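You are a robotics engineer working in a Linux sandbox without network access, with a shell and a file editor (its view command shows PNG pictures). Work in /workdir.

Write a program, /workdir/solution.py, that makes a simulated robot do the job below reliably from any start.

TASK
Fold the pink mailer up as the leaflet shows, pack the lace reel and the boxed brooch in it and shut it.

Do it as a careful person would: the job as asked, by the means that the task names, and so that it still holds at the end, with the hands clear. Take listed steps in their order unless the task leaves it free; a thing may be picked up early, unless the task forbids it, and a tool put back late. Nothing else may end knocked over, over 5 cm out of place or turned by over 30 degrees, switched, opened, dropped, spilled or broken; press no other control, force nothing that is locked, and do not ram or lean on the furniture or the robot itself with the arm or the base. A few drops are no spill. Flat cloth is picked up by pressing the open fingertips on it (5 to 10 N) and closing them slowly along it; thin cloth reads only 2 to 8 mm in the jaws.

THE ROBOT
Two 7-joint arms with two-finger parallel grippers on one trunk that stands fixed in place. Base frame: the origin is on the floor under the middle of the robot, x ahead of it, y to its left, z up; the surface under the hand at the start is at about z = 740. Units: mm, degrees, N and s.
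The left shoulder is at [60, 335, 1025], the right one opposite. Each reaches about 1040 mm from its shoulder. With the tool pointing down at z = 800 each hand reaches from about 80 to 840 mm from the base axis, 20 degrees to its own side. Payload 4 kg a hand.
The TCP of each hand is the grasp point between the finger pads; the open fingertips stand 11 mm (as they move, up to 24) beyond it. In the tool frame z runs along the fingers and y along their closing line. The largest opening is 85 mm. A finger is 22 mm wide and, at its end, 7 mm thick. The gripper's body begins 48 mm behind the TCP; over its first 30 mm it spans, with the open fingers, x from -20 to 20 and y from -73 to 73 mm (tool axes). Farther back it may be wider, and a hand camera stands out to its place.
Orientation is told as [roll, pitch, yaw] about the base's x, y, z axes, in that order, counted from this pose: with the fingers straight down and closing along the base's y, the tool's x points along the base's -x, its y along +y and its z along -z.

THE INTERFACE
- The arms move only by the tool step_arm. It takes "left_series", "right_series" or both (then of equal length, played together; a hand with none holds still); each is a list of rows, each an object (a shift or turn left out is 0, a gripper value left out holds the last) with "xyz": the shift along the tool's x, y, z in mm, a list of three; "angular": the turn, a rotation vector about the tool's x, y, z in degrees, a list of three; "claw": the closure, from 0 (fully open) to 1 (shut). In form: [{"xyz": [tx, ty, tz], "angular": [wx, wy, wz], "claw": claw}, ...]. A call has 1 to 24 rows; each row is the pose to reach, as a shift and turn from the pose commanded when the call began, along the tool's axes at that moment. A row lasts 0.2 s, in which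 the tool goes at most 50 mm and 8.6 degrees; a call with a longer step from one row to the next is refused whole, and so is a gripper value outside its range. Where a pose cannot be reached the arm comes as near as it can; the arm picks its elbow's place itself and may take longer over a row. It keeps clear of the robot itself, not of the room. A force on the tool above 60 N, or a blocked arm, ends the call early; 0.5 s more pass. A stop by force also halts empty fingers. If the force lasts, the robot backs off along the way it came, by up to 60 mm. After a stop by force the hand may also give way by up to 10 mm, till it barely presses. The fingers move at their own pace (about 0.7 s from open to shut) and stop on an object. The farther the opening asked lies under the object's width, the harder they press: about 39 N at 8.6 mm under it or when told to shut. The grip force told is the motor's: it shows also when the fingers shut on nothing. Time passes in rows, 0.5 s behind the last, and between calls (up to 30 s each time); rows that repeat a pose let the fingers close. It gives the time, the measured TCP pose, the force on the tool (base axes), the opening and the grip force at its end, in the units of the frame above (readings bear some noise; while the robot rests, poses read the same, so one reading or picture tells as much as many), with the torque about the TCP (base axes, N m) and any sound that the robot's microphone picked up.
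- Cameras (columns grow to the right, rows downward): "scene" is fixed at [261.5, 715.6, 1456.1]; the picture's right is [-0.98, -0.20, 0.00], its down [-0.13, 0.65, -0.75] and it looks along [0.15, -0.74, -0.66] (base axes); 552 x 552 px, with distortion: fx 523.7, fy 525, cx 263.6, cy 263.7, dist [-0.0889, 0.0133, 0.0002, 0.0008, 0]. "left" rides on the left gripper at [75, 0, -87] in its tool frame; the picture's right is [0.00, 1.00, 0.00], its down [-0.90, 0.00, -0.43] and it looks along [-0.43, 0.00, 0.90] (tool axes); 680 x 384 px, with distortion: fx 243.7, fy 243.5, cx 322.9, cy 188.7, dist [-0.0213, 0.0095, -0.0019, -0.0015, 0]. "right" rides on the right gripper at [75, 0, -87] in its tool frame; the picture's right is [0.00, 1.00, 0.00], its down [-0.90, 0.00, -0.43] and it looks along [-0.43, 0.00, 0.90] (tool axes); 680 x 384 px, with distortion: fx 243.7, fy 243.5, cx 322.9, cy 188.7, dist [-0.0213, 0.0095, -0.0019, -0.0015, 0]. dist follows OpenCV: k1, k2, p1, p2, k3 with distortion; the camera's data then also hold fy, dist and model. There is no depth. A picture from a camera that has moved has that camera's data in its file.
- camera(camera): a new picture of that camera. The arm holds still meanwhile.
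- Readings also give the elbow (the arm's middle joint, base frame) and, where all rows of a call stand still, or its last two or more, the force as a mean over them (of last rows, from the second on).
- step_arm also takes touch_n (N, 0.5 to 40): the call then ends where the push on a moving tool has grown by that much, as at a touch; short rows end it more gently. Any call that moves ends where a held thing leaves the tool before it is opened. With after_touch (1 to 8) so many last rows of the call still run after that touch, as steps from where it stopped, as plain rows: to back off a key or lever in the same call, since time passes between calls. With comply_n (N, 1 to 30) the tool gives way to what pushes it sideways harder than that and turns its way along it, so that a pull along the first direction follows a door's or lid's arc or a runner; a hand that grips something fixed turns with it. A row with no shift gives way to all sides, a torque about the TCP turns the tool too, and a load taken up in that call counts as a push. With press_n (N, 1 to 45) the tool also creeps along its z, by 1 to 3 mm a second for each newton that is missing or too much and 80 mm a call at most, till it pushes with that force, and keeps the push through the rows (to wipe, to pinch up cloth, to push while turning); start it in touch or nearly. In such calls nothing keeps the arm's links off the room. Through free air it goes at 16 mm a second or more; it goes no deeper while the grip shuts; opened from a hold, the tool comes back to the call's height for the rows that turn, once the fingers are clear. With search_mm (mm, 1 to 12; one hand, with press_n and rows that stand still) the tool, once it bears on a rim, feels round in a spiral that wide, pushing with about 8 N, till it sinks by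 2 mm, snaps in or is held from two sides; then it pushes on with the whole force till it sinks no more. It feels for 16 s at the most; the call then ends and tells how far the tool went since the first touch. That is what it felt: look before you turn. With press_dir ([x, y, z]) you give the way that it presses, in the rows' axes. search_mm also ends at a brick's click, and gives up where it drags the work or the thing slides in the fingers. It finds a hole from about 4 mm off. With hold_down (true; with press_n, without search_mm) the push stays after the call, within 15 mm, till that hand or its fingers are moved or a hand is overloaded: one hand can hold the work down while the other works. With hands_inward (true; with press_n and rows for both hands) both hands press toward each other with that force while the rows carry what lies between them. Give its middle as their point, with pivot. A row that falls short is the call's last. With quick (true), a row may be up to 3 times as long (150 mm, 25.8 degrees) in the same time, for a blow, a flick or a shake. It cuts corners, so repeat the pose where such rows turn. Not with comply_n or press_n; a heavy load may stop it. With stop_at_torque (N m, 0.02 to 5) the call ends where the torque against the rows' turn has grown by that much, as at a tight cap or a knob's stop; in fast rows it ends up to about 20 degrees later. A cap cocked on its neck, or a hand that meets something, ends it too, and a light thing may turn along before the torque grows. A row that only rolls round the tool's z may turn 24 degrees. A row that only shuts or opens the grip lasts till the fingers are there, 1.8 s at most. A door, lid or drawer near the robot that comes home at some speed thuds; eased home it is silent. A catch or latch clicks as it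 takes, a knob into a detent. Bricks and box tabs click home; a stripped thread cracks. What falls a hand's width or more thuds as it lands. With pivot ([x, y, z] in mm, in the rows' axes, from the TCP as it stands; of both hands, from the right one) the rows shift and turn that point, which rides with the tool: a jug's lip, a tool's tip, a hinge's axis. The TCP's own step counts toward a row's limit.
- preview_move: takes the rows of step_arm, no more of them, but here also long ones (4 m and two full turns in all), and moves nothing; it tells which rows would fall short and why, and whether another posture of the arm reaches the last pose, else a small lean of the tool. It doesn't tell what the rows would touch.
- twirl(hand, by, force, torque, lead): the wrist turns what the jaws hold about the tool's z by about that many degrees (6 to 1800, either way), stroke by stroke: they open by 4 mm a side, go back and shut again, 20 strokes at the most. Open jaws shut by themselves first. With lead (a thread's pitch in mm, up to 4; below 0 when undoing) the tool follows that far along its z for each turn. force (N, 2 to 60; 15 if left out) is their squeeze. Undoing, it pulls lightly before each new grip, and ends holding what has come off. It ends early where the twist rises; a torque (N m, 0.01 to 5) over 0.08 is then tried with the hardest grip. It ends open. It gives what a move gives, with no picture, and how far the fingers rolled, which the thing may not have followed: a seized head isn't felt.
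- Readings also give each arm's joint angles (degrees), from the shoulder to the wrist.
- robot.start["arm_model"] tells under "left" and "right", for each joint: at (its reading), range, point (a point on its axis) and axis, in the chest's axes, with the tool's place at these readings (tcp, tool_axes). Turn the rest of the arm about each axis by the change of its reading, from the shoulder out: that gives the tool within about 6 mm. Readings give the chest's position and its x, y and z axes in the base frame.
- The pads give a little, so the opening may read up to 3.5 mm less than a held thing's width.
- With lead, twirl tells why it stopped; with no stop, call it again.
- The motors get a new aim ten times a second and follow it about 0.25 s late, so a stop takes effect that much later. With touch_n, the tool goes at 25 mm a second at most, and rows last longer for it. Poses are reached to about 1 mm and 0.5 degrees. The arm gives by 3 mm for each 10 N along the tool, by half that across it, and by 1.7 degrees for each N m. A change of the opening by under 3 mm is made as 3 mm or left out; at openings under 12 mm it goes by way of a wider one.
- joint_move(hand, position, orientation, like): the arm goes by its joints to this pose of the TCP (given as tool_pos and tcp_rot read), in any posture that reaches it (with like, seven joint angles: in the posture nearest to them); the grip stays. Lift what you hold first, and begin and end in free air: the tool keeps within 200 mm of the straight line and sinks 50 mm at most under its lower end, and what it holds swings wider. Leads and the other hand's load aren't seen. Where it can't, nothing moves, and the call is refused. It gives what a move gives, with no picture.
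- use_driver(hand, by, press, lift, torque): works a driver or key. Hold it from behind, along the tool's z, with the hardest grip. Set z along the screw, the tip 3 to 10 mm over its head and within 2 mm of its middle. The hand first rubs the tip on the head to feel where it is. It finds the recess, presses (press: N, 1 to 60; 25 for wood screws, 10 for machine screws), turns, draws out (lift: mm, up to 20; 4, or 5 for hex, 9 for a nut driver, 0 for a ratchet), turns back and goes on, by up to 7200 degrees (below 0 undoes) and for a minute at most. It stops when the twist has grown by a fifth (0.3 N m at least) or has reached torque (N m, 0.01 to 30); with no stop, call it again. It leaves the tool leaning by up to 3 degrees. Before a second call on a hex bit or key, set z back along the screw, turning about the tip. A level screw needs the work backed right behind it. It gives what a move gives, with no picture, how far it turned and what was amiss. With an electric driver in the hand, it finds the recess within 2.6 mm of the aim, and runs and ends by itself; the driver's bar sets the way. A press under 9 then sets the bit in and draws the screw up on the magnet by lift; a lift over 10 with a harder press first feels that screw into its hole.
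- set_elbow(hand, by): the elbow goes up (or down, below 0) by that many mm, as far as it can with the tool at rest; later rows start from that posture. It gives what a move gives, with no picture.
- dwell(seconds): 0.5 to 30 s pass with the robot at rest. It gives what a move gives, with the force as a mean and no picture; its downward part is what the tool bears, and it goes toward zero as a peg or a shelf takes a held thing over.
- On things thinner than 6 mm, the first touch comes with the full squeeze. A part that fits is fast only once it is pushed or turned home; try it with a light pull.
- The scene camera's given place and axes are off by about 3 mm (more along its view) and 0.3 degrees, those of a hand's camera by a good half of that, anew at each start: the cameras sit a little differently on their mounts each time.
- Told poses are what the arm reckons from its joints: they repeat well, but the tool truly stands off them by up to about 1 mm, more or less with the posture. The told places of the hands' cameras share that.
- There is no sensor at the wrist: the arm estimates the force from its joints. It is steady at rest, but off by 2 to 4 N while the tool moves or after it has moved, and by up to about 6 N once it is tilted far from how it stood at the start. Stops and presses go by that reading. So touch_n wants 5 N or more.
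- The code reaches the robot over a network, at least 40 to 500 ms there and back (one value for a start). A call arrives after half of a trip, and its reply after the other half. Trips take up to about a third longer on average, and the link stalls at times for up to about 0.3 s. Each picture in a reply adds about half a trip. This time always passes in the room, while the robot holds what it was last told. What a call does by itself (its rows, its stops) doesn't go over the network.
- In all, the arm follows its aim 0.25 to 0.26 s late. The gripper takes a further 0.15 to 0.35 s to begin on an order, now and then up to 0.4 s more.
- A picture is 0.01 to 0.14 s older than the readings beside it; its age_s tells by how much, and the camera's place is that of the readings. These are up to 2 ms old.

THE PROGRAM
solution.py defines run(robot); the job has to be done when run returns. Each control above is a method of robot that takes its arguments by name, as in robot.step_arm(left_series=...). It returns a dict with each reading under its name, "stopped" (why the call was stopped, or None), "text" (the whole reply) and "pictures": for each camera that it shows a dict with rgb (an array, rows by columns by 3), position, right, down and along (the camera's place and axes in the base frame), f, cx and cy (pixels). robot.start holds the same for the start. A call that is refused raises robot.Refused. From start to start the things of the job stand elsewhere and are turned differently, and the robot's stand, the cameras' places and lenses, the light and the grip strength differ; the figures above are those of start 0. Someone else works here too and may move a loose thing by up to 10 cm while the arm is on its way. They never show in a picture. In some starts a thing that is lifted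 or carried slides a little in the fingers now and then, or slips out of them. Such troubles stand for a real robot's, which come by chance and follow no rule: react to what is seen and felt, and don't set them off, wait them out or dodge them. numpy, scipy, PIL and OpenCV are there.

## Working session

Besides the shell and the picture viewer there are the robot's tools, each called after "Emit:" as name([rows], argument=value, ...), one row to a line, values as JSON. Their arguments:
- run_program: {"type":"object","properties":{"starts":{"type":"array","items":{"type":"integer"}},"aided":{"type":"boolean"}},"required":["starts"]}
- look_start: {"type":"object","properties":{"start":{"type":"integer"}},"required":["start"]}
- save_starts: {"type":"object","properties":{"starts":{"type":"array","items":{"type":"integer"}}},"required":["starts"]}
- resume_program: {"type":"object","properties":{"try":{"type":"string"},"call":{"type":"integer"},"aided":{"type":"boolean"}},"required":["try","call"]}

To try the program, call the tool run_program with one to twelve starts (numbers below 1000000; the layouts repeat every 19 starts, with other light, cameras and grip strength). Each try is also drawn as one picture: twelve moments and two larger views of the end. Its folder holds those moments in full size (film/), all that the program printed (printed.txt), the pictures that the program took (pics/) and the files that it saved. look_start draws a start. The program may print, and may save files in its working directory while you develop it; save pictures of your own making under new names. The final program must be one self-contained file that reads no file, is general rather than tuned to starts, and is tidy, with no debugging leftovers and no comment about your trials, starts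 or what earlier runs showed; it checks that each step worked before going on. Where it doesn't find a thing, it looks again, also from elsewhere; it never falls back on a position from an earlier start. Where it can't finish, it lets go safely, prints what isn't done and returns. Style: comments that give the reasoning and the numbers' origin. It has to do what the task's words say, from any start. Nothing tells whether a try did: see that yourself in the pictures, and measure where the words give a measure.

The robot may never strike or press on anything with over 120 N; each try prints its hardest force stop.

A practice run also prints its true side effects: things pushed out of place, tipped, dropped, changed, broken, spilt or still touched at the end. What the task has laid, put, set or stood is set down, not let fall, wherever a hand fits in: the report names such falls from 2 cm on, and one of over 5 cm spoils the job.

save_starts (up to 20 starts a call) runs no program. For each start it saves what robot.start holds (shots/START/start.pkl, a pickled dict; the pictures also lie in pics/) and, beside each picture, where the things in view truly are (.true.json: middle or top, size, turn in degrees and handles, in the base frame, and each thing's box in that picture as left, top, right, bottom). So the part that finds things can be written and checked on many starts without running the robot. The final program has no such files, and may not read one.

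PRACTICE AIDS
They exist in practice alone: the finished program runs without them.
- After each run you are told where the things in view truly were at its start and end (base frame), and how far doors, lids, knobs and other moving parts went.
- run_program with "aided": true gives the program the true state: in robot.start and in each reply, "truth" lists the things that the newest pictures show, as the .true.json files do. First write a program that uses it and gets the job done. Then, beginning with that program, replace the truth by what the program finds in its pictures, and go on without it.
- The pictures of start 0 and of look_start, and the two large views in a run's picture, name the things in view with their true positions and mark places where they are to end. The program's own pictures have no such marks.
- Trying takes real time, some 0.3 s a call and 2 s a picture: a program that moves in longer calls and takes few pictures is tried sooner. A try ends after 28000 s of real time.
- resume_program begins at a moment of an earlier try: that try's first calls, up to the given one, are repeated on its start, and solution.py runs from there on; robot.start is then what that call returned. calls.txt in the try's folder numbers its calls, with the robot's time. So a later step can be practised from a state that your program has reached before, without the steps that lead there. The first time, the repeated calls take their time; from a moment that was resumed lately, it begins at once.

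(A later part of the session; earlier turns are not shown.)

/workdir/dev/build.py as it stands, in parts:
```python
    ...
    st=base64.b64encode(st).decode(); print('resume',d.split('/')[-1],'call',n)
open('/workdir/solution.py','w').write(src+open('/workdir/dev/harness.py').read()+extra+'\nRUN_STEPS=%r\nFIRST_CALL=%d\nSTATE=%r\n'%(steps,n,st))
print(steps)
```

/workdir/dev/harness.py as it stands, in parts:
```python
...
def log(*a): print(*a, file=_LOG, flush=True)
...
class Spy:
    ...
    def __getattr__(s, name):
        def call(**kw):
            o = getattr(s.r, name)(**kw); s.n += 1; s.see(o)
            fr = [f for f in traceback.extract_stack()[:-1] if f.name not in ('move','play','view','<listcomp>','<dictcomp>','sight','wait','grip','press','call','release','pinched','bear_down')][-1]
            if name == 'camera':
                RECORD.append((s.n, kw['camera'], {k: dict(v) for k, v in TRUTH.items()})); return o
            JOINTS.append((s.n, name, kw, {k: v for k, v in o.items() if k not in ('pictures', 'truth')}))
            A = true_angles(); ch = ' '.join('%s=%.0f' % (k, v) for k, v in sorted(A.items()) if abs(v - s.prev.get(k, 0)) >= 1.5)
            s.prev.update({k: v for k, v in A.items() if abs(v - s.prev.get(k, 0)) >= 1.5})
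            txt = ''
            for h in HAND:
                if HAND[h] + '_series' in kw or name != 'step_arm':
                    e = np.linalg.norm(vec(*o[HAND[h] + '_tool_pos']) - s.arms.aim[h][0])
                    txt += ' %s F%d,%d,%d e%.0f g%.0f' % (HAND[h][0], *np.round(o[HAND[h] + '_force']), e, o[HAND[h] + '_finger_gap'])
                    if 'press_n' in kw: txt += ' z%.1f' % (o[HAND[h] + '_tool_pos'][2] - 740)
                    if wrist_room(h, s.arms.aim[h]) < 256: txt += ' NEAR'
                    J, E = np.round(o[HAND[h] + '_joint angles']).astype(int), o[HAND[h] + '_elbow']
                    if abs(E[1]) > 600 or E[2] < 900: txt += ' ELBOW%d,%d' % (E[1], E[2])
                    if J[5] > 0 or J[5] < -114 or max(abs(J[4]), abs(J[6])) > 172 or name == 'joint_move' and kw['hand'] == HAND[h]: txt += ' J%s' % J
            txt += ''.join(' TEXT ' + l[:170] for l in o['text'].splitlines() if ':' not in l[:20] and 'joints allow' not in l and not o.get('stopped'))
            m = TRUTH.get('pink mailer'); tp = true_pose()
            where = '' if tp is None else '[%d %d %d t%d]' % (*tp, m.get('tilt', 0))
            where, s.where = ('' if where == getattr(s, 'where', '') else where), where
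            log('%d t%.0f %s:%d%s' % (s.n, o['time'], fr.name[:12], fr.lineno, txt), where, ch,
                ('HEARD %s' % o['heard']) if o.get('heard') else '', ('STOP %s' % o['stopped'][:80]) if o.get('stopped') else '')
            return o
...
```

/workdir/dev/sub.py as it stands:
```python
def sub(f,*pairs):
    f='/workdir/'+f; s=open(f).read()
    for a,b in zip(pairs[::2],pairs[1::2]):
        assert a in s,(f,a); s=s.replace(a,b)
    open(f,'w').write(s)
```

```bash
cd /workdir; cat > dev/S <<'EOF'
#!/bin/bash
# short digest of run logs
for d in /workdir/runs/$1*; do echo "#### $d"; grep -E "true|!!|NEAR|J\[|ELBOW|TEXT|STOP|lifter|Error|Failed|ALL DONE" $d/log.txt | grep -v "held thing" | cut -c1-${2:-230}; done
EOF
chmod +x dev/S; dev/S 059
```

```text
#### /workdir/runs/059_start11
1 t1 survey:664 l F1,0,0 e1 g85 J[  51   10   70  104  -10   72 -158] r F2,-1,1 e1 g85 J[ -6  17 -46  95  13  73 138] [477 93 2 t0]   
2 t16 take_posture:602 l F1,0,1 e176 g85 J[ 43  24  40  87 164 -93  -2] r F1,0,1 e1 g85 J[ -6  18 -46  95  13  73 138]    
3 t27 take_posture:602 l F0,2,0 e0 g85 r F1,3,0 e58 g85 J[ 44  24  40  87 164 -93  -1]    
   mounts {1: array([-1. ,  3. , -0.1, -0. ,  0.1,  0.1]), -1: array([-0.6,  0.9, -1.4,  0. ,  0. ,  0.2])} lifter -1
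16 t49 crease_back:807 l F-4,4,19 e3 g0 z27.1 TEXT left_still pressing with: 20    
17 t51 crease_back:808 r F-3,0,0 e1 g0 TEXT left_still pressing with: 20 [428 71 3 t30] bw=29 fw=8  
18 t55 crease_back:809 r F0,1,1 e1 g0 TEXT left_still pressing with: 20 [434 72 3 t42] bw=41 fw=1  
24 t66 fold_front:831 l F-5,3,26 e5 g0 z23.3 TEXT left_still pressing with: 30 [418 75 3 t0]   
25 t68 fold_front:832 r F-6,-1,2 e3 g0 TEXT left_still pressing with: 30 [420 75 4 t0] fw=51  
26 t70 fold_front:833 r F-4,0,2 e3 g0 TEXT left_still pressing with: 30  fw=136 lfe=-2 rfe=-2  
27 t71 fold_front:835 r F-7,-2,15 e9 g0 TEXT left_still pressing with: 30  fw=158 lfe=-62 rfe=-62  
28 t75 fold_front:836 l F-1,2,29 e8 g0 r F-7,-2,14 e6 g0 TEXT left_still pressing with: 30  fw=161 lfe=-76 rfe=-76  
29 t79 fold_front:837 r F-1,2,1 e1 g50 TEXT left_still pressing with: 30  fw=92 lfe=-41 rfe=-41  
32 t84 hold_back_wa:865 l F-1,2,21 e4 g0 z23.4 TEXT left_still pressing with: 20    
33 t85 hold_back_wa:866 r F0,1,2 e1 g50 TEXT left_still pressing with: 20    
34 t87 hold_back_wa:867 r F3,-5,-1 e5 g50 TEXT left_still pressing with: 20  bw=82 rbe=5  
35 t88 hold_back_wa:868 r F-2,-3,3 e1 g3 TEXT left_still pressing with: 20 [420 76 4 t0] bw=90 rbe=1  
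36 t90 hold_back_wa:869 r F-2,-3,3 e1 g3 TEXT left_still pressing with: 20    
39 t96 move_in:886 r F-4,-5,21 e1 g3 z41.2 TEXT right_still pressing with: 20 [451 76 0 t0]   
41 t101 swing_flap:916 l F0,0,1 e0 g0 TEXT right_still pressing with: 20 [452 76 0 t0] lbe=160  
42 t102 swing_flap:919 l F1,0,1 e0 g0 r F-3,-4,20 e6 g3 TEXT right_still pressing with: 20    
43 t105 swing_flap:920 l F3,-1,1 e2 g0 TEXT right_still pressing with: 20  lbe=88  
44 t109 swing_flap:916 l F3,1,2 e1 g0 TEXT right_still pressing with: 20 [455 74 0 t0] fw=80 lbe=93 lfe=161  
45 t110 swing_flap:919 l F3,0,3 e1 g0 r F0,-3,20 e7 g3 TEXT right_still pressing with: 20    
46 t113 swing_flap:920 l F2,-1,2 e2 g0 TEXT right_still pressing with: 20 [455 75 0 t0] lbe=88 lfe=87  
47 t118 fold_ears:941 l F2,-2,2 e2 g0 TEXT right_still pressing with: 20  fw=91  
52 t124 raise_side:967 r F-5,-5,20 e5 g3 z41.0 TEXT right_still pressing with: 20    
53 t128 raise_side:968 l F1,0,3 e1 g0 TEXT right_still pressing with: 20  lfe=90 liw=10 low=90 lwt=87  
54 t131 raise_side:971 l F0,0,2 e1 g0 TEXT right_still pressing with: 20 [455 75 0 t0] liw=2 lwt=42  
56 t135 roll_side:993 l F2,-1,2 e2 g50 TEXT right_still pressing with: 20  low=45  
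57 t137 roll_side:994 l F2,1,2 e2 g50 TEXT right_still pressing with: 20  lbe=90 liw=4 low=90 lwt=60  
58 t141 roll_side:995 l F1,1,3 e1 g33 TEXT right_still pressing with: 20  liw=49 lwt=99  
59 t143 roll_side:996 l F0,2,6 e4 g9 TEXT right_still pressing with: 20  liw=112 lwt=69  
60 t145 roll_side:998 l F1,0,-1 e1 g30 TEXT right_still pressing with: 20  liw=102 lwt=77  
61 t147 roll_side:1000 l F-1,1,0 e2 g0 TEXT right_still pressing with: 20    
62 t149 roll_side:1001 l F0,-2,15 e7 g0 z89.2 TEXT right_still pressing with: 20  liw=85 lwt=95 HEARD click 
63 t150 roll_side:1004 l F1,1,-2 e7 g0 TEXT right_still pressing with: 20    
64 t154 change_hands:1015 l F2,-1,2 e1 g35 TEXT right_still pressing with: 20    
65 t156 change_hands:1016 l F4,-3,2 e1 g3 TEXT right_still pressing with: 20    
66 t158 change_hands:1021 l F0,-1,21 e1 g3 z58.3 TEXT left_still pressing with: 20 TEXT right_still pressing with: 20    
67 t159 change_hands:1022 r F-2,1,1 e5 g30 TEXT left_still pressing with: 20 [454 75 0 t0]   
68 t160 change_hands:1023 r F0,0,1 e1 g0 TEXT left_still pressing with: 20    
70 t166 swing_flap:916 r F-2,-1,1 e0 g0 TEXT left_still pressing with: 20  rbe=159  
71 t167 swing_flap:919 l F1,0,18 e6 g3 r F-2,-1,1 e0 g0 TEXT left_still pressing with: 20    
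72 t170 swing_flap:920 r F-1,0,1 e1 g0 TEXT left_still pressing with: 20 [454 74 0 t0] rbe=89  
73 t174 swing_flap:916 r F0,-1,1 e1 g0 TEXT left_still pressing with: 20 [458 78 1 t1] rfe=172  
74 t175 swing_flap:919 l F4,3,20 e7 g3 r F0,-1,1 e1 g0 TEXT left_still pressing with: 20 [457 78 1 t1] rbe=90  
75 t177 swing_flap:920 r F-2,1,1 e1 g0 TEXT left_still pressing with: 20 [457 77 0 t0] rbe=89 rfe=93  
76 t180 fold_ears:941 r F2,1,0 e1 g0 TEXT left_still pressing with: 20    
81 t186 raise_side:967 l F-4,3,21 e5 g3 z57.6 TEXT left_still pressing with: 20    
82 t190 raise_side:968 r F0,0,4 e2 g0 TEXT left_still pressing with: 20  riw=10 row=90 rwt=87  
83 t192 raise_side:971 r F-1,0,1 e1 g0 TEXT left_still pressing with: 20  riw=2 rwt=42  
85 t196 roll_side:993 r F-1,0,2 e0 g50 TEXT left_still pressing with: 20 [457 76 0 t0] row=45  
86 t199 roll_side:994 r F-1,-1,1 e1 g50 TEXT left_still pressing with: 20 [458 76 0 t0] riw=3 row=89 rwt=57  
87 t202 roll_side:995 r F0,3,4 e2 g34 TEXT left_still pressing with: 20  riw=53 rwt=98  
88 t204 roll_side:996 r F0,5,6 e4 g10 TEXT left_still pressing with: 20 [458 75 1 t0] rfe=90 riw=110 rwt=70  
89 t206 roll_side:998 r F0,2,0 e1 g30 TEXT left_still pressing with: 20 [458 75 0 t0] riw=103 rwt=76  
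90 t208 roll_side:1000 r F0,0,1 e1 g0 TEXT left_still pressing with: 20    
91 t210 roll_side:1001 r F-4,0,14 e5 g0 z91.2 TEXT left_still pressing with: 20  riw=90 rwt=89 HEARD click 
92 t211 roll_side:1004 r F0,0,0 e6 g0 TEXT left_still pressing with: 20    
104 t232 pack:1130 l F0,0,0 e0 g54 J[ 39  43  -9 104  47  44  99]    
105 t233 pack:1133 l F0,-1,-1 e1 g54 J[ 39  44  -8 104  48  42  97]    
106 t235 pack:1139 l F1,-1,-1 e0 g62 J[ 39  44  -8 104  48  42  97]    
107 t237 pack:1140 l F0,0,0 e1 g85 J[ 15  34 -27  94  18  56 131]    
109 t241 pack:1143 l F1,0,1 e1 g0 J[-50  45 -26 114 -38  50 140]    
    lace reel true [19. 27. 12.] -83.0 0 seen [20.3 25.7  0. ] 0.0
    boxed brooch true [  69. -323.    9.] -107.0 0 seen [  61.9 -324.     0. ] -17.0
    lace reel true [19. 27. 12.] -83.0 0 seen [20.3 25.7  0. ] 0.0
    boxed brooch true [-10. -33.  12.] -91.0 0 seen [-10.4 -32.9   0. ] -1.0
123 t265 hold_lid:1160 l F1,-1,2 e1 g0 J[-50  45 -26 114 -38  50 140] r F-2,1,1 e2 g0    
124 t276 take_posture:602 l F2,0,1 e1 g0 J[ -5  46  39 116 114 -84 -12] r F-2,0,2 e2 g0    
129 t282 hold_lid:1173 r F-2,-2,14 e2 g3 z118.9 TEXT right_still pressing with: 15 [458 75 1 t1] l=2  
130 t284 hold_wing:1183 l F2,-1,1 e1 g0 TEXT right_still pressing with: 15 [458 75 1 t2]   
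131 t287 swing_flap:916 l F2,1,0 e1 g0 TEXT right_still pressing with: 15 [457 74 2 t1] llw=136  
132 t289 swing_flap:920 l F3,-1,2 e2 g0 TEXT right_still pressing with: 15 [458 74 2 t1] llw=72  
133 t292 hold_wing:1185 l F3,1,2 e1 g50 TEXT right_still pressing with: 15  llw=120  
134 t294 hold_wing:1186 l F2,-2,2 e1 g6 TEXT right_still pressing with: 15 [458 75 1 t0] llw=172  
135 t296 hold_wing:1191 l F1,0,14 e1 g6 z130.1 TEXT left_still pressing with: 15 TEXT right_still pressing with: 15 [458 75 1 t1]   
136 t297 fold_wing:1198 r F-2,0,1 e4 g30 TEXT left_still pressing with: 15    
137 t298 fold_wing:1199 r F-1,1,3 e1 g30 TEXT left_still pressing with: 15    
138 t302 swing_flap:916 r F-3,1,3 e1 g0 TEXT left_still pressing with: 15 [455 78 -1 t2] rlw=170  
139 t304 swing_flap:919 l F2,1,15 e4 g6 r F-2,0,2 e1 g0 TEXT left_still pressing with: 15  rlw=172  
140 t307 swing_flap:920 r F-1,1,1 e1 g0 TEXT left_still pressing with: 15 [455 78 -1 t1] rlw=97  
141 t309 fold_wing:1202 r F-1,1,1 e2 g0 TEXT left_still pressing with: 15    
143 t312 tuck_in:1227 r F1,0,5 e3 g0 TEXT left_still pressing with: 15 [452 80 -4 t1] tf=89  
    lace reel true [19. 28. 12.] -84.0 0 seen [26.  25.7  0. ] 0.0
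    boxed brooch true [-11. -33.  12.] -92.0 0 seen [ -4.2 -33.2   0. ] -1.0
ALL DONE bw=91 fw=89 l=92 lbe=90 lfe=89 liw=85 llw=103 low=90 lwt=94 rbe=90 rfe=90 riw=90 rlw=97 row=90 rwt=89 tf=88
#### /workdir/runs/059_start4
1 t2 survey:664 l F2,-1,0 e0 g85 J[ 14  17 -26  91   8  74 139] r F1,-2,0 e1 g85 J[   8   13   43   98   -9   73 -143] [507 -117 36 t0]   
2 t14 take_posture:602 l F1,0,1 e98 g85 J[ 43  24  40  87 164 -93  -2] r F1,-2,-1 e1 g85 J[   8   13   43   98   -9   73 -143]    
3 t28 take_posture:602 l F1,0,0 e0 g85 r F1,-1,-1 e297 g85 J[ 45  24  42  87 163 -93  -1]    
   mounts {1: array([-0.7,  2.7, -2.3, -0.1,  0.3,  0.5]), -1: array([-0.9, -0.1,  1.1,  0.1, -0.1,  0.1])} lifter 1
16 t56 crease_back:807 r F-3,-4,20 e3 g0 z27.0 TEXT right_still pressing with: 20    
17 t58 crease_back:808 l F-4,0,-1 e2 g0 TEXT right_still pressing with: 20 [476 -152 2 t29] bw=29 fw=7  
18 t62 crease_back:809 l F0,0,1 e1 g0 TEXT right_still pressing with: 20 [483 -151 2 t42] bw=42 fw=1  
24 t73 fold_front:831 r F-4,-5,26 e5 g0 z23.2 TEXT right_still pressing with: 30    
25 t75 fold_front:832 l F-5,1,0 e3 g0 TEXT right_still pressing with: 30 [469 -154 2 t0] fw=51  
26 t77 fold_front:833 l F-6,1,1 e4 g0 TEXT right_still pressing with: 30  fw=136 lfe=-2 rfe=-2  
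27 t79 fold_front:835 l F-12,5,20 e13 g0 TEXT right_still pressing with: 30  fw=154 lfe=-47 rfe=-47  
28 t83 fold_front:836 l F-5,3,13 e6 g0 r F-1,-4,30 e8 g0 TEXT right_still pressing with: 30  fw=160 lfe=-76 rfe=-76  
29 t87 fold_front:837 l F0,0,-1 e0 g50 TEXT right_still pressing with: 30 [470 -154 2 t0] fw=92 lfe=-41 rfe=-41  
32 t92 hold_back_wa:865 r F0,-4,20 e4 g0 z23.6 TEXT right_still pressing with: 20    
33 t94 hold_back_wa:866 l F0,2,2 e1 g50 TEXT right_still pressing with: 20    
34 t97 hold_back_wa:867 l F2,7,1 e5 g51 TEXT right_still pressing with: 20  bw=79 lbe=6  
35 t98 hold_back_wa:868 l F-5,4,1 e2 g3 TEXT right_still pressing with: 20 [468 -156 1 t0] bw=89 lbe=2  
36 t100 hold_back_wa:869 l F-5,4,1 e1 g3 TEXT right_still pressing with: 20    
39 t107 move_in:886 l F-5,6,18 e1 g3 z40.7 TEXT left_still pressing with: 20    
41 t112 swing_flap:916 r F1,-2,-1 e1 g0 TEXT left_still pressing with: 20 [503 -156 0 t0] rbe=160  
42 t113 swing_flap:919 l F-3,4,20 e2 g3 r F1,-3,-1 e1 g0 TEXT left_still pressing with: 20  rbe=158  
43 t115 swing_flap:920 r F2,-1,-1 e1 g0 TEXT left_still pressing with: 20 [504 -156 0 t0] rbe=87  
44 t120 swing_flap:916 r F3,-2,2 e1 g0 TEXT left_still pressing with: 20 [507 -154 0 t0] fw=80 rbe=89 rfe=164  
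45 t122 swing_flap:919 l F-1,3,18 e3 g3 r F3,-2,3 e1 g0 TEXT left_still pressing with: 20    
46 t125 swing_flap:920 r F2,-1,0 e1 g0 TEXT left_still pressing with: 20 [510 -156 2 t0] lbe=-1 rbe=71 rfe=93  
47 t130 fold_ears:941 r F2,-2,-1 e0 g0 TEXT left_still pressing with: 20 [509 -156 2 t0] fw=86 lfe=-37  
52 t137 raise_side:967 l F-4,4,18 e4 g3 z22.1 TEXT left_still pressing with: 20    
53 t142 raise_side:968 r F2,-2,0 e1 g0 TEXT left_still pressing with: 20  rbe=87  
54 t144 raise_side:971 r F2,-2,-1 e0 g0 TEXT left_still pressing with: 20    
56 t149 raise_side:975 r F3,-1,-1 e0 g0 TEXT left_still pressing with: 20    
!! first_raise did not work
60 t155 raise_side:967 l F0,3,19 e5 g3 z21.2 TEXT left_still pressing with: 20 [509 -155 1 t0]   
61 t159 raise_side:968 r F1,-3,3 e2 g0 TEXT left_still pressing with: 20 [508 -155 1 t0] rbe=89 riw=10 row=90 rwt=88  
62 t161 raise_side:971 r F3,-1,0 e1 g0 TEXT left_still pressing with: 20  riw=2 rwt=44  
64 t166 roll_side:993 r F2,-2,0 e1 g50 TEXT left_still pressing with: 20 [509 -155 1 t0] bw=90 lbe=0 row=46  
65 t169 roll_side:994 r F1,-10,0 e4 g51 TEXT left_still pressing with: 20 [508 -154 1 t0] rbe=92 riw=3 row=90 rwt=61  
66 t171 roll_side:995 r F0,-10,8 e6 g34 TEXT left_still pressing with: 20  rbe=94 riw=49 rwt=98  
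67 t174 roll_side:996 r F-1,-2,9 e3 g22 TEXT left_still pressing with: 20  rbe=89 rfe=91 riw=69 rwt=93  
68 t176 roll_side:998 r F2,-1,0 e1 g30 TEXT left_still pressing with: 20  rbe=87 rfe=89 riw=37 row=61 rwt=60  
!! first_roll did not work
69 t180 take_posture:602 l F3,3,20 e6 g3 r F2,-1,0 e156 g30 J[-11  54  40  97 116 -94 -18] TEXT left_still pressing with: 20 [513 -155 2 t0] riw=23 rwt=33  
70 t183 roll_side:993 r F2,-3,0 e0 g50 TEXT left_still pressing with: 20 [512 -154 2 t0] row=22  
71 t186 roll_side:994 r F2,-10,2 e4 g51 TEXT left_still pressing with: 20 [512 -154 1 t0] rbe=94 rfe=92 riw=32 row=90 rwt=46  
73 t191 roll_side:995 r F-2,-8,2 e4 g36 TEXT left_still pressing with: 20  rbe=90 riw=56  
74 t193 roll_side:996 r F2,-5,3 e2 g18 TEXT left_still pressing with: 20  rfe=89 riw=88 rwt=80  
75 t195 roll_side:998 r F2,-1,-1 e0 g30 TEXT left_still pressing with: 20  riw=102 rwt=77  
!! first_roll did not work
76 t199 take_posture:602 l F1,4,20 e6 g3 r F3,-2,0 e156 g30 J[-11  53  40  96 116 -94 -19] TEXT left_still pressing with: 20    
77 t203 roll_side:993 r F3,-2,-1 e1 g50 TEXT left_still pressing with: 20    
78 t205 roll_side:994 r F3,-9,-1 e3 g51 TEXT left_still pressing with: 20  rfe=91  
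79 t208 roll_side:995 r F1,-7,5 e3 g36 TEXT left_still pressing with: 20  fw=89 riw=99 rwt=81 HEARD click 
80 t210 roll_side:996 r F1,-8,3 e5 g10 TEXT left_still pressing with: 20 [510 -152 1 t0]   
81 t212 roll_side:998 r F1,-1,0 e1 g30 TEXT left_still pressing with: 20 [511 -152 1 t0] rfe=90  
82 t214 roll_side:1000 r F0,-1,0 e1 g0 TEXT left_still pressing with: 20 [511 -153 1 t0]   
83 t216 roll_side:1001 r F-1,3,13 e11 g0 z84.6 TEXT left_still pressing with: 20  riw=85 rwt=94  
84 t217 roll_side:1004 r F2,-1,-1 e8 g0 TEXT left_still pressing with: 20    
85 t221 change_hands:1015 r F2,-1,0 e1 g35 TEXT left_still pressing with: 20 [511 -154 1 t0]   
86 t224 change_hands:1016 r F6,0,0 e2 g3 TEXT left_still pressing with: 20 [509 -154 0 t0]   
87 t225 change_hands:1021 r F3,-1,17 e3 g3 z57.6 TEXT left_still pressing with: 20 TEXT right_still pressing with: 20 [508 -154 0 t0]   
88 t227 change_hands:1022 l F4,-2,12 e1 g31 TEXT right_still pressing with: 20    
89 t230 change_hands:1023 l F0,1,1 e9 g0 TEXT right_still pressing with: 20 [508 -153 1 t0]   
91 t235 swing_flap:916 l F-3,2,-1 e1 g0 TEXT right_still pressing with: 20  lbe=161  
92 t237 swing_flap:919 l F-3,2,-1 e1 g0 r F4,-1,18 e8 g3 TEXT right_still pressing with: 20    
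93 t239 swing_flap:920 l F-2,0,0 e1 g0 TEXT right_still pressing with: 20  lbe=90  
94 t244 swing_flap:916 l F1,2,1 e2 g0 TEXT right_still pressing with: 20 [509 -156 0 t0] lfe=161  
95 t245 swing_flap:919 l F1,1,1 e2 g0 r F3,-4,16 e11 g3 TEXT right_still pressing with: 20    
96 t248 swing_flap:920 l F1,1,2 e2 g0 TEXT right_still pressing with: 20  lfe=88  
97 t252 fold_ears:941 l F-1,0,0 e1 g0 TEXT right_still pressing with: 20    
102 t259 raise_side:967 r F3,1,18 e2 g3 z38.4 TEXT right_still pressing with: 20 [510 -157 0 t0]   
103 t263 raise_side:968 l F1,0,4 e1 g0 TEXT right_still pressing with: 20  lfe=90 liw=10 low=90 lwt=86  
104 t266 raise_side:971 l F-1,1,1 e1 g0 TEXT right_still pressing with: 20  lfe=88 liw=2 lwt=42  
106 t270 roll_side:993 l F-1,1,0 e1 g50 TEXT right_still pressing with: 20 [510 -158 0 t0] low=45  
107 t273 roll_side:994 l F-2,1,0 e1 g50 TEXT right_still pressing with: 20  lfe=89 low=89 lwt=56  
108 t276 roll_side:995 l F0,-2,2 e0 g35 TEXT right_still pressing with: 20  liw=53 lwt=99  
109 t278 roll_side:996 l F-1,-5,5 e3 g10 TEXT right_still pressing with: 20 [509 -157 1 t0] liw=109 lwt=72  
110 t280 roll_side:998 l F0,-1,0 e2 g30 TEXT right_still pressing with: 20  liw=102 lwt=77  
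111 t282 roll_side:1000 l F0,0,1 e2 g0 TEXT right_still pressing with: 20    
112 t285 roll_side:1001 l F-2,0,13 e4 g0 z91.7 TEXT right_still pressing with: 20  liw=92 lwt=88 HEARD click 
113 t286 roll_side:1004 l F-1,-1,0 e10 g0 TEXT right_still pressing with: 20    
    lace reel true [16.7 23.9 12. ] -167.0 0 seen [18.7 22.7  0. ] 0.0
    boxed brooch true [  17.9 -318.     9. ] 76.0 0 seen [  18.2 -319.1    0. ] -15.0
    lace reel true [16.8 24.9 12. ] -167.0 0 seen [18.7 22.7  0. ] 0.0
    boxed brooch true [-11.3 -33.3  12. ] 94.0 0 seen [ -8.5 -34.5   0. ] 5.0
149 t357 hold_lid:1173 r F2,-4,15 e1 g3 z118.4 TEXT right_still pressing with: 15 [503 -162 4 t0]   
150 t358 hold_wing:1183 l F0,0,-1 e2 g0 TEXT right_still pressing with: 15    
151 t362 swing_flap:916 l F-3,2,0 e1 g0 TEXT right_still pressing with: 15 [502 -163 5 t1] llw=142  
152 t365 swing_flap:920 l F0,4,-1 e2 g0 TEXT right_still pressing with: 15  llw=76  
153 t368 hold_wing:1185 l F0,2,1 e2 g50 TEXT right_still pressing with: 15  llw=124  
154 t370 hold_wing:1186 l F-2,0,0 e3 g6 TEXT right_still pressing with: 15 [504 -161 3 t1] llw=172  
155 t372 hold_wing:1191 l F-4,2,14 e3 g6 z130.9 TEXT left_still pressing with: 15 TEXT right_still pressing with: 15 [504 -161 3 t2] l=2  
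156 t373 fold_wing:1198 r F3,-3,0 e5 g30 TEXT left_still pressing with: 15 [504 -161 3 t3]   
157 t375 fold_wing:1199 r F2,-1,0 e1 g30 TEXT left_still pressing with: 15    
158 t378 swing_flap:916 r F2,-4,0 e1 g0 TEXT left_still pressing with: 15 [503 -160 2 t3] rlw=163  
159 t381 swing_flap:919 l F0,2,14 e5 g6 r F2,-3,1 e1 g0 TEXT left_still pressing with: 15    
160 t383 swing_flap:920 r F2,-3,0 e1 g0 TEXT left_still pressing with: 15  rlw=92  
161 t385 fold_wing:1202 r F5,-1,0 e1 g0 TEXT left_still pressing with: 15    
163 t389 tuck_in:1227 r F6,-2,4 e3 g0 TEXT left_still pressing with: 15 [500 -158 -2 t2] tf=88  
!! shut_lid did not work
!! shut_lid did not work
    else: raise Failed(name)
<run_path>.Failed: shut_lid
```

```bash
cd /workdir && python - <<'EOF'
exec(open('dev/sub.py').read())
sub('dev/harness.py',"and 'joints allow' not in l","and 'joints allow' not in l and 'still pressing' not in l")
sub('dev/S','grep -E "true|','sed -E "s/ TEXT (left|right)_still pressing with: [0-9]+//g" $d/log.txt | grep -E "true|',' $d/log.txt | grep -v',' | grep -v')
EOF
sed -i -E "s/ TEXT (left|right)_still pressing with: [0-9]+//g" runs/059*/log.txt
grep -E "sight|frame" runs/059_start4/log.txt | cut -c1-130 | sed -n 3,40p;  sed -n '/^142 /,$p' runs/059_start4/log.txt | grep -vE "^1(5[0-9]) " | cut -c1-200 | head -48;  sed -n '/^143 /,/^15[0-9] /p' runs/059_start11/log.txt | cut -c1-200
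```

```text
   sight [-0.7 -1.1  0.5] +- [0.2 0.2 0.1] n347 bw 37(38) l 0(0) fw -1(1)
== crease_back done; call 22; frame [ 466.3 -156.1    2.5] err [-0.7 -1.1  0.5]
   sight [-2.2 -1.1 -0.1] +- [0.3 0.4 0.1] n202 fw 97(92) bw 37(37)
== fold_front done; call 30; frame [ 467.8 -155.1    1.9] err [-2.2 -1.1 -0.1]
== hold_back_wall done; call 37; frame [ 467.8 -155.1    1.9] err [-3.2  0.9 -0.1]
   sight [-3.2  1.2  0.2] +- [0.5 0.4 0.2] n145 fw 98(91) l -1(0)
== move_in done; call 40; frame [ 500.8 -154.8    1.2] err [-3.2  1.2  0.2]
   sight [-2.2 -0.5  0. ] +- [0.5 0.5 0.2] n136 rbe 83(71) rfe 84(93)
== first_ears done; call 48; frame [ 506.8 -156.5    2. ] err [-2.2 -0.5  0. ]
   sight [-2.9 -0.7  0.6] +- [0.5 0.5 0.2] n129 row 2(-0) rwt -0(-0) riw -5(0)
   sight [-2.3  7.7  0.2] +- [0.7 1.1 0.3] n49 row 39(90) rwt 49(44) riw -2(2)
== first_raise done; call 63; frame [ 505.7 -147.3    1.2] err [-2.3  7.7  0.2]
== first_roll done; call 84; frame [ 505.7 -147.3    1.2] err [-5.3  5.7  0.2]
   sight [-2.8 -0.9 -0.4] +- [1.  0.5 0.4] n100 lfe -39(-37)
== change_hands done; call 90; frame [ 505.2 -153.9    0.6] err [-2.8 -0.9 -0.4]
   sight [-2.5 -0.1  0.5] +- [0.7 0.5 0.3] n142 lbe 81(90) lfe 84(88)
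== second_ears done; call 98; frame [ 506.5 -156.1    0.5] err [-2.5 -0.1  0.5]
   sight [-4.9  2.6 -0.2] +- [1.8 3.5 0.8] n43 low 46(90) lwt 48(42) liw -4(2)
== second_raise done; call 105; frame [ 505.1 -154.4   -0.2] err [-4.9  2.6 -0.2]
== second_roll done; call 113; frame [ 505.1 -154.4   -0.2] err [-3.9  2.6 -1.2]
   sight [-2.  -0.   0.1] +- [0.3 0.3 0.2] n173 l 1(0) low 90(90) row 88(90)
== let_go_of_box done; call 117; frame [ 503.  -161.     4.1] err [-2.  -0.   0.1]
== pack_reel done; call 130; frame [ 503.  -161.     4.1] err [-3.  -0.   0.1]
== pack_brooch done; call 143; frame [ 503.  -161.     4.1] err [-3.  -0.   0.1]
   sight [-2.6 -0.3  0.3] +- [0.3 0.3 0.2] n162 l 1(0)
== hold_lid done; call 149; frame [ 503.4 -161.3    4.3] err [0.4 0.7 0.3]
== hold_wing done; call 155; frame [ 503.4 -161.3    4.3] err [-0.6 -0.3  1.3]
   sight [-1.9  0.7  2.6] +- [0.5 0.6 0.4] n69 rlw 96(92)
== fold_wing done; call 162; frame [ 501.1 -159.3    4.6] err [-1.9  0.7  2.6]
== tuck_in done; call 169; frame [ 501.1 -159.3    4.6] err [  3.1 -38.3   1.6]
   sight [-4.   0.   0.8] +- [0.2 0.3 0.2] n177 l 38(52)
   sight [-3.7  0.6  0.9] +- [0.3 0.4 0.2] n179 l 55(51)
143 t312 tuck_in:1227 r F1,0,5 e3 g0 [452 80 -4 t1] tf=89  
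144 t315 swing:1225 l F2,0,6 e1 g6 r F-2,-1,6 e3 g0 [456 78 -2 t0] l=34 tf=99  
145 t317 swing:1225 l F4,1,4 e3 g6 r F-2,-1,3 e1 g0 [460 78 1 t1] l=62 tf=107  
146 t318 swing:1225 l F5,2,4 e1 g6 r F-2,-2,2 e2 g0 [458 77 2 t0] l=64  
147 t320 tuck_in:1240 r F0,2,5 e2 g0 [455 75 1 t0] fw=89  
148 t322 tuck_in:1241 l F2,0,0 e3 g16 [455 75 0 t0] llw=154  
149 t323 tuck_in:1242 l F2,0,2 e1 g16 [454 75 0 t0] bw=91 l=65 llw=103 tf=105  
== tuck_in done; call 149; frame [454.6  79.   -0.1] err [ 0.6  4.  -0.1]
150 t325 shut_lid:1250 r F1,0,3 e0 g0 [452 75 0 t0] l=88 tf=92  
```

```bash
cd /workdir && ls && wc -l src/*.py && cat src/p1_geom.py
```

```text
dev
pics
runs
shots
solution.py
src
start0
v
  181 src/p1_geom.py
  289 src/p2_vision.py
  135 src/p3_arms.py
  168 src/p4_job.py
  252 src/p5_fold.py
  247 src/p6_pack.py
   66 src/p7_run.py
 1338 total
import contextlib
import re

import cv2
import numpy as np
from scipy.spatial.transform import Rotation

# ---------------------------------------------------------------------------------------------
# Geometry. Units are mm, degrees, N and s. A side s is +1 for the left and -1 for the right.
# ---------------------------------------------------------------------------------------------

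LEFT, RIGHT = 1, -1
HAND = {LEFT: 'left', RIGHT: 'right'}
TABLE_Z = 740.0
DOWN = np.diag([-1.0, 1.0, -1.0])  # the tool's axes with the fingers straight down
TIP = 24.0                         # the shut fingertips stand this far beyond the TCP
# Corners of the shut fingertips from their middle: 22 x 14 at the end, 22 x 26 from 6 mm back.
TIP_CORNERS = np.array([(i * 11, j * y, z) for i in (1, -1) for j in (1, -1)
                        for y, z in ((7, 0), (13, -6))], float)


def vec(*a):
    return np.array(a, float)


def sin(a):
    return np.sin(np.radians(a))


def cos(a):
    return np.cos(np.radians(a))


def wrap(a, period=360.0):
    return (a + period / 2) % period - period / 2


def rx(a):
    return np.array([[1, 0, 0], [0, cos(a), -sin(a)], [0, sin(a), cos(a)]])


def ry(a):
    return np.array([[cos(a), 0, sin(a)], [0, 1, 0], [-sin(a), 0, cos(a)]])


def rz(a):
    return np.array([[cos(a), -sin(a), 0], [sin(a), cos(a), 0], [0, 0, 1]])


def leaning(a):
    """The way along a panel that leans this far from upright toward the robot."""
    return vec(-sin(a), 0, cos(a))


def from_side(s, rise, roll=0, swing=0):
    """Tool axes of a hand that comes from its own side and points `rise` below the level.

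    With roll 0 the camera is on top and the jaws close along x; with roll 90 the camera is
    toward the robot. A swing above 0 turns the fingers toward the robot.
    """
    axes = rz(swing) @ rx(-rise) @ ry(-roll) @ np.array([[0, 1, 0], [0, 0, 1], [1, 0, 0.0]])
    mirror = np.diag([1.0, -1.0, 1.0])
    return axes if s == RIGHT else mirror @ axes @ mirror


def tip_reach(gap):
    """How far the fingertips stand beyond the TCP: they swing on links, 24 mm shut to 11 open."""
    return TIP - 30.3 * (0.997 - np.sqrt(1 - ((gap / 2 + 4.5) / 57.15) ** 2))


def wrist_room(s, waypoint):
    """Distance of the wrist's centre (309.5 mm behind the TCP) from the shoulder. The elbow's
    range keeps it between 243 and 735 mm."""
    return np.linalg.norm(waypoint[0] - 309.5 * waypoint[1][:, 2] - vec(60, s * 335, 1025))


class Frame:
    """A place on the table with a heading. The mailer's has its origin under the middle of the
    base panel and its x toward the lid."""

    def __init__(self, x, y, yaw):
        self.x, self.y, self.yaw = float(x), float(y), float(yaw)
        self.origin, self.axes = vec(x, y, TABLE_Z), rz(yaw)

    def point(self, p):
        return self.origin + np.asarray(p, float) @ self.axes.T

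    def local(self, p):
        return (np.asarray(p, float) - self.origin) @ self.axes

    def tip(self, p, axes, gap=0, at=(0, 0, TIP)):
        """Waypoint (TCP, tool axes, opening) that puts the tool's point `at` on this frame's p."""
        axes = self.axes @ axes
        return self.point(p) - axes @ vec(*at), axes, gap

    def touch(self, p, normal, axes, off=0.0):
        """Waypoint with the shut fingertips' middle abreast of p, and their nearest corner `off`
        in front of the plane through p with this normal."""
        normal = vec(*normal)
        return self.tip(vec(*p) + normal * (off + np.max(-(TIP_CORNERS @ axes.T) @ normal)), axes)

    def shifted(self, x, y, yaw=0):
        return Frame(*self.point((x, y, 0))[:2], self.yaw + yaw)

    def offset(self, other):
        """Distance and difference of heading to another frame."""
        return np.hypot(self.x - other.x, self.y - other.y), abs(wrap(self.yaw - other.yaw))


# ---------------------------------------------------------------------------------------------
# The mailer's pattern, measured on rectified pictures of the flat blank.
# ---------------------------------------------------------------------------------------------

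CARD = 2.8        # thickness; the creases lie at half of it
END_X = 51.6      # creases of the front and the back wall
SIDE_Y = 83.2     # creases of the side walls
EAR_Y = 79.8      # creases of the ears
WING_Y = 72.0     # creases of the lid's wings
LID = 99.4        # from the lid's crease to the tuck flap's
HINGE = np.array([52.0, 0, 63.2])  # the lid's crease once the back wall stands


def make_pattern():
    """name -> (parent, point on the crease, crease axis, outline on the flat blank)."""
    def strip(x0, x1, y):
        return [(x0, -y), (x1, -y), (x1, y), (x0, y)]

    ear = [(54.5, EAR_Y), (112, EAR_Y), (111, 103.5), (96.5, 128), (58.5, 128), (54.5, 124)]
    wing = [(116.5, WING_Y), (121, 90), (131, 105), (143, 117), (157, 127), (187, 127), (206, WING_Y)]
    tuck = [(214.2, 69), (255, 69), (266, 64), (270.4, 53)]
    pattern = {
        'base': (None, None, None, strip(-END_X, END_X, SIDE_Y)),
        'front': ('base', (-END_X, 0), (0, 1), strip(-113.5, -END_X, EAR_Y)),
        'back': ('base', (END_X, 0), (0, -1), strip(END_X, 114.8, EAR_Y)),
        'lid': ('back', (114.8, 0), (0, -1), strip(114.8, 214.2, WING_Y)),
        'tuck': ('lid', (214.2, 0), (0, -1), tuck + [(x, -y) for x, y in tuck[::-1]]),
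    }
    for s in HAND:
        for name, parent, crease, outline in (
                ('back ear', 'back', EAR_Y, ear),
                ('front ear', 'front', EAR_Y, [(-x, y) for x, y in ear]),
                ('wing', 'lid', WING_Y, wing),
                ('outer', 'base', SIDE_Y, [(-53, SIDE_Y), (53, SIDE_Y), (53, 146.3), (-53, 146.3)]),
                ('top', ('outer', s), 146.3, [(-49, 146.3), (49, 146.3), (49, 153), (-49, 153)]),
                ('inner', ('top', s), 153, [(-48.5, 153), (48.5, 153), (46, 214.5), (-46, 214.5)])):
            pattern[name, s] = (parent, (0, s * crease), (s, 0), [(x, s * y) for x, y in outline])
    return pattern


PATTERN = make_pattern()


def fold(angles):
    """name -> (rotation, shift) from the flat blank to the mailer's frame at these crease angles."""
    placed = {'base': (np.eye(3), vec(0, 0, CARD / 2))}
    for name, (parent, point, axis, _) in PATTERN.items():
        if parent is not None:
            turn, shift = placed[parent]
            angle = angles.get(name, 0.0)
            bend, point = rx(axis[0] * angle) @ ry(axis[1] * angle), vec(*point, 0)
            placed[name] = (turn @ bend, shift + turn @ (point - bend @ point))
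    return placed


def along_outline(outline, step):
    """Points round a polygon, about `step` apart, corners included."""
    corners = np.array(outline, float)
    return np.vstack([np.linspace(a, b, int(np.linalg.norm(b - a) / step) + 1, endpoint=False)
                      for a, b in zip(corners, np.roll(corners, -1, 0))])


# The rims of both faces of each panel, which is all that a silhouette can be made of.
RIMS = [(name, np.c_[points, np.full(len(points), z)])
        for name, points in ((n, along_outline(p[3], 4.0)) for n, p in PATTERN.items())
        for z in (CARD / 2, -CARD / 2)]


def rim_points(frame, angles):
    placed = fold(angles)
    return frame.point(np.vstack([p @ placed[n][0].T + placed[n][1] for n, p in RIMS]))
```

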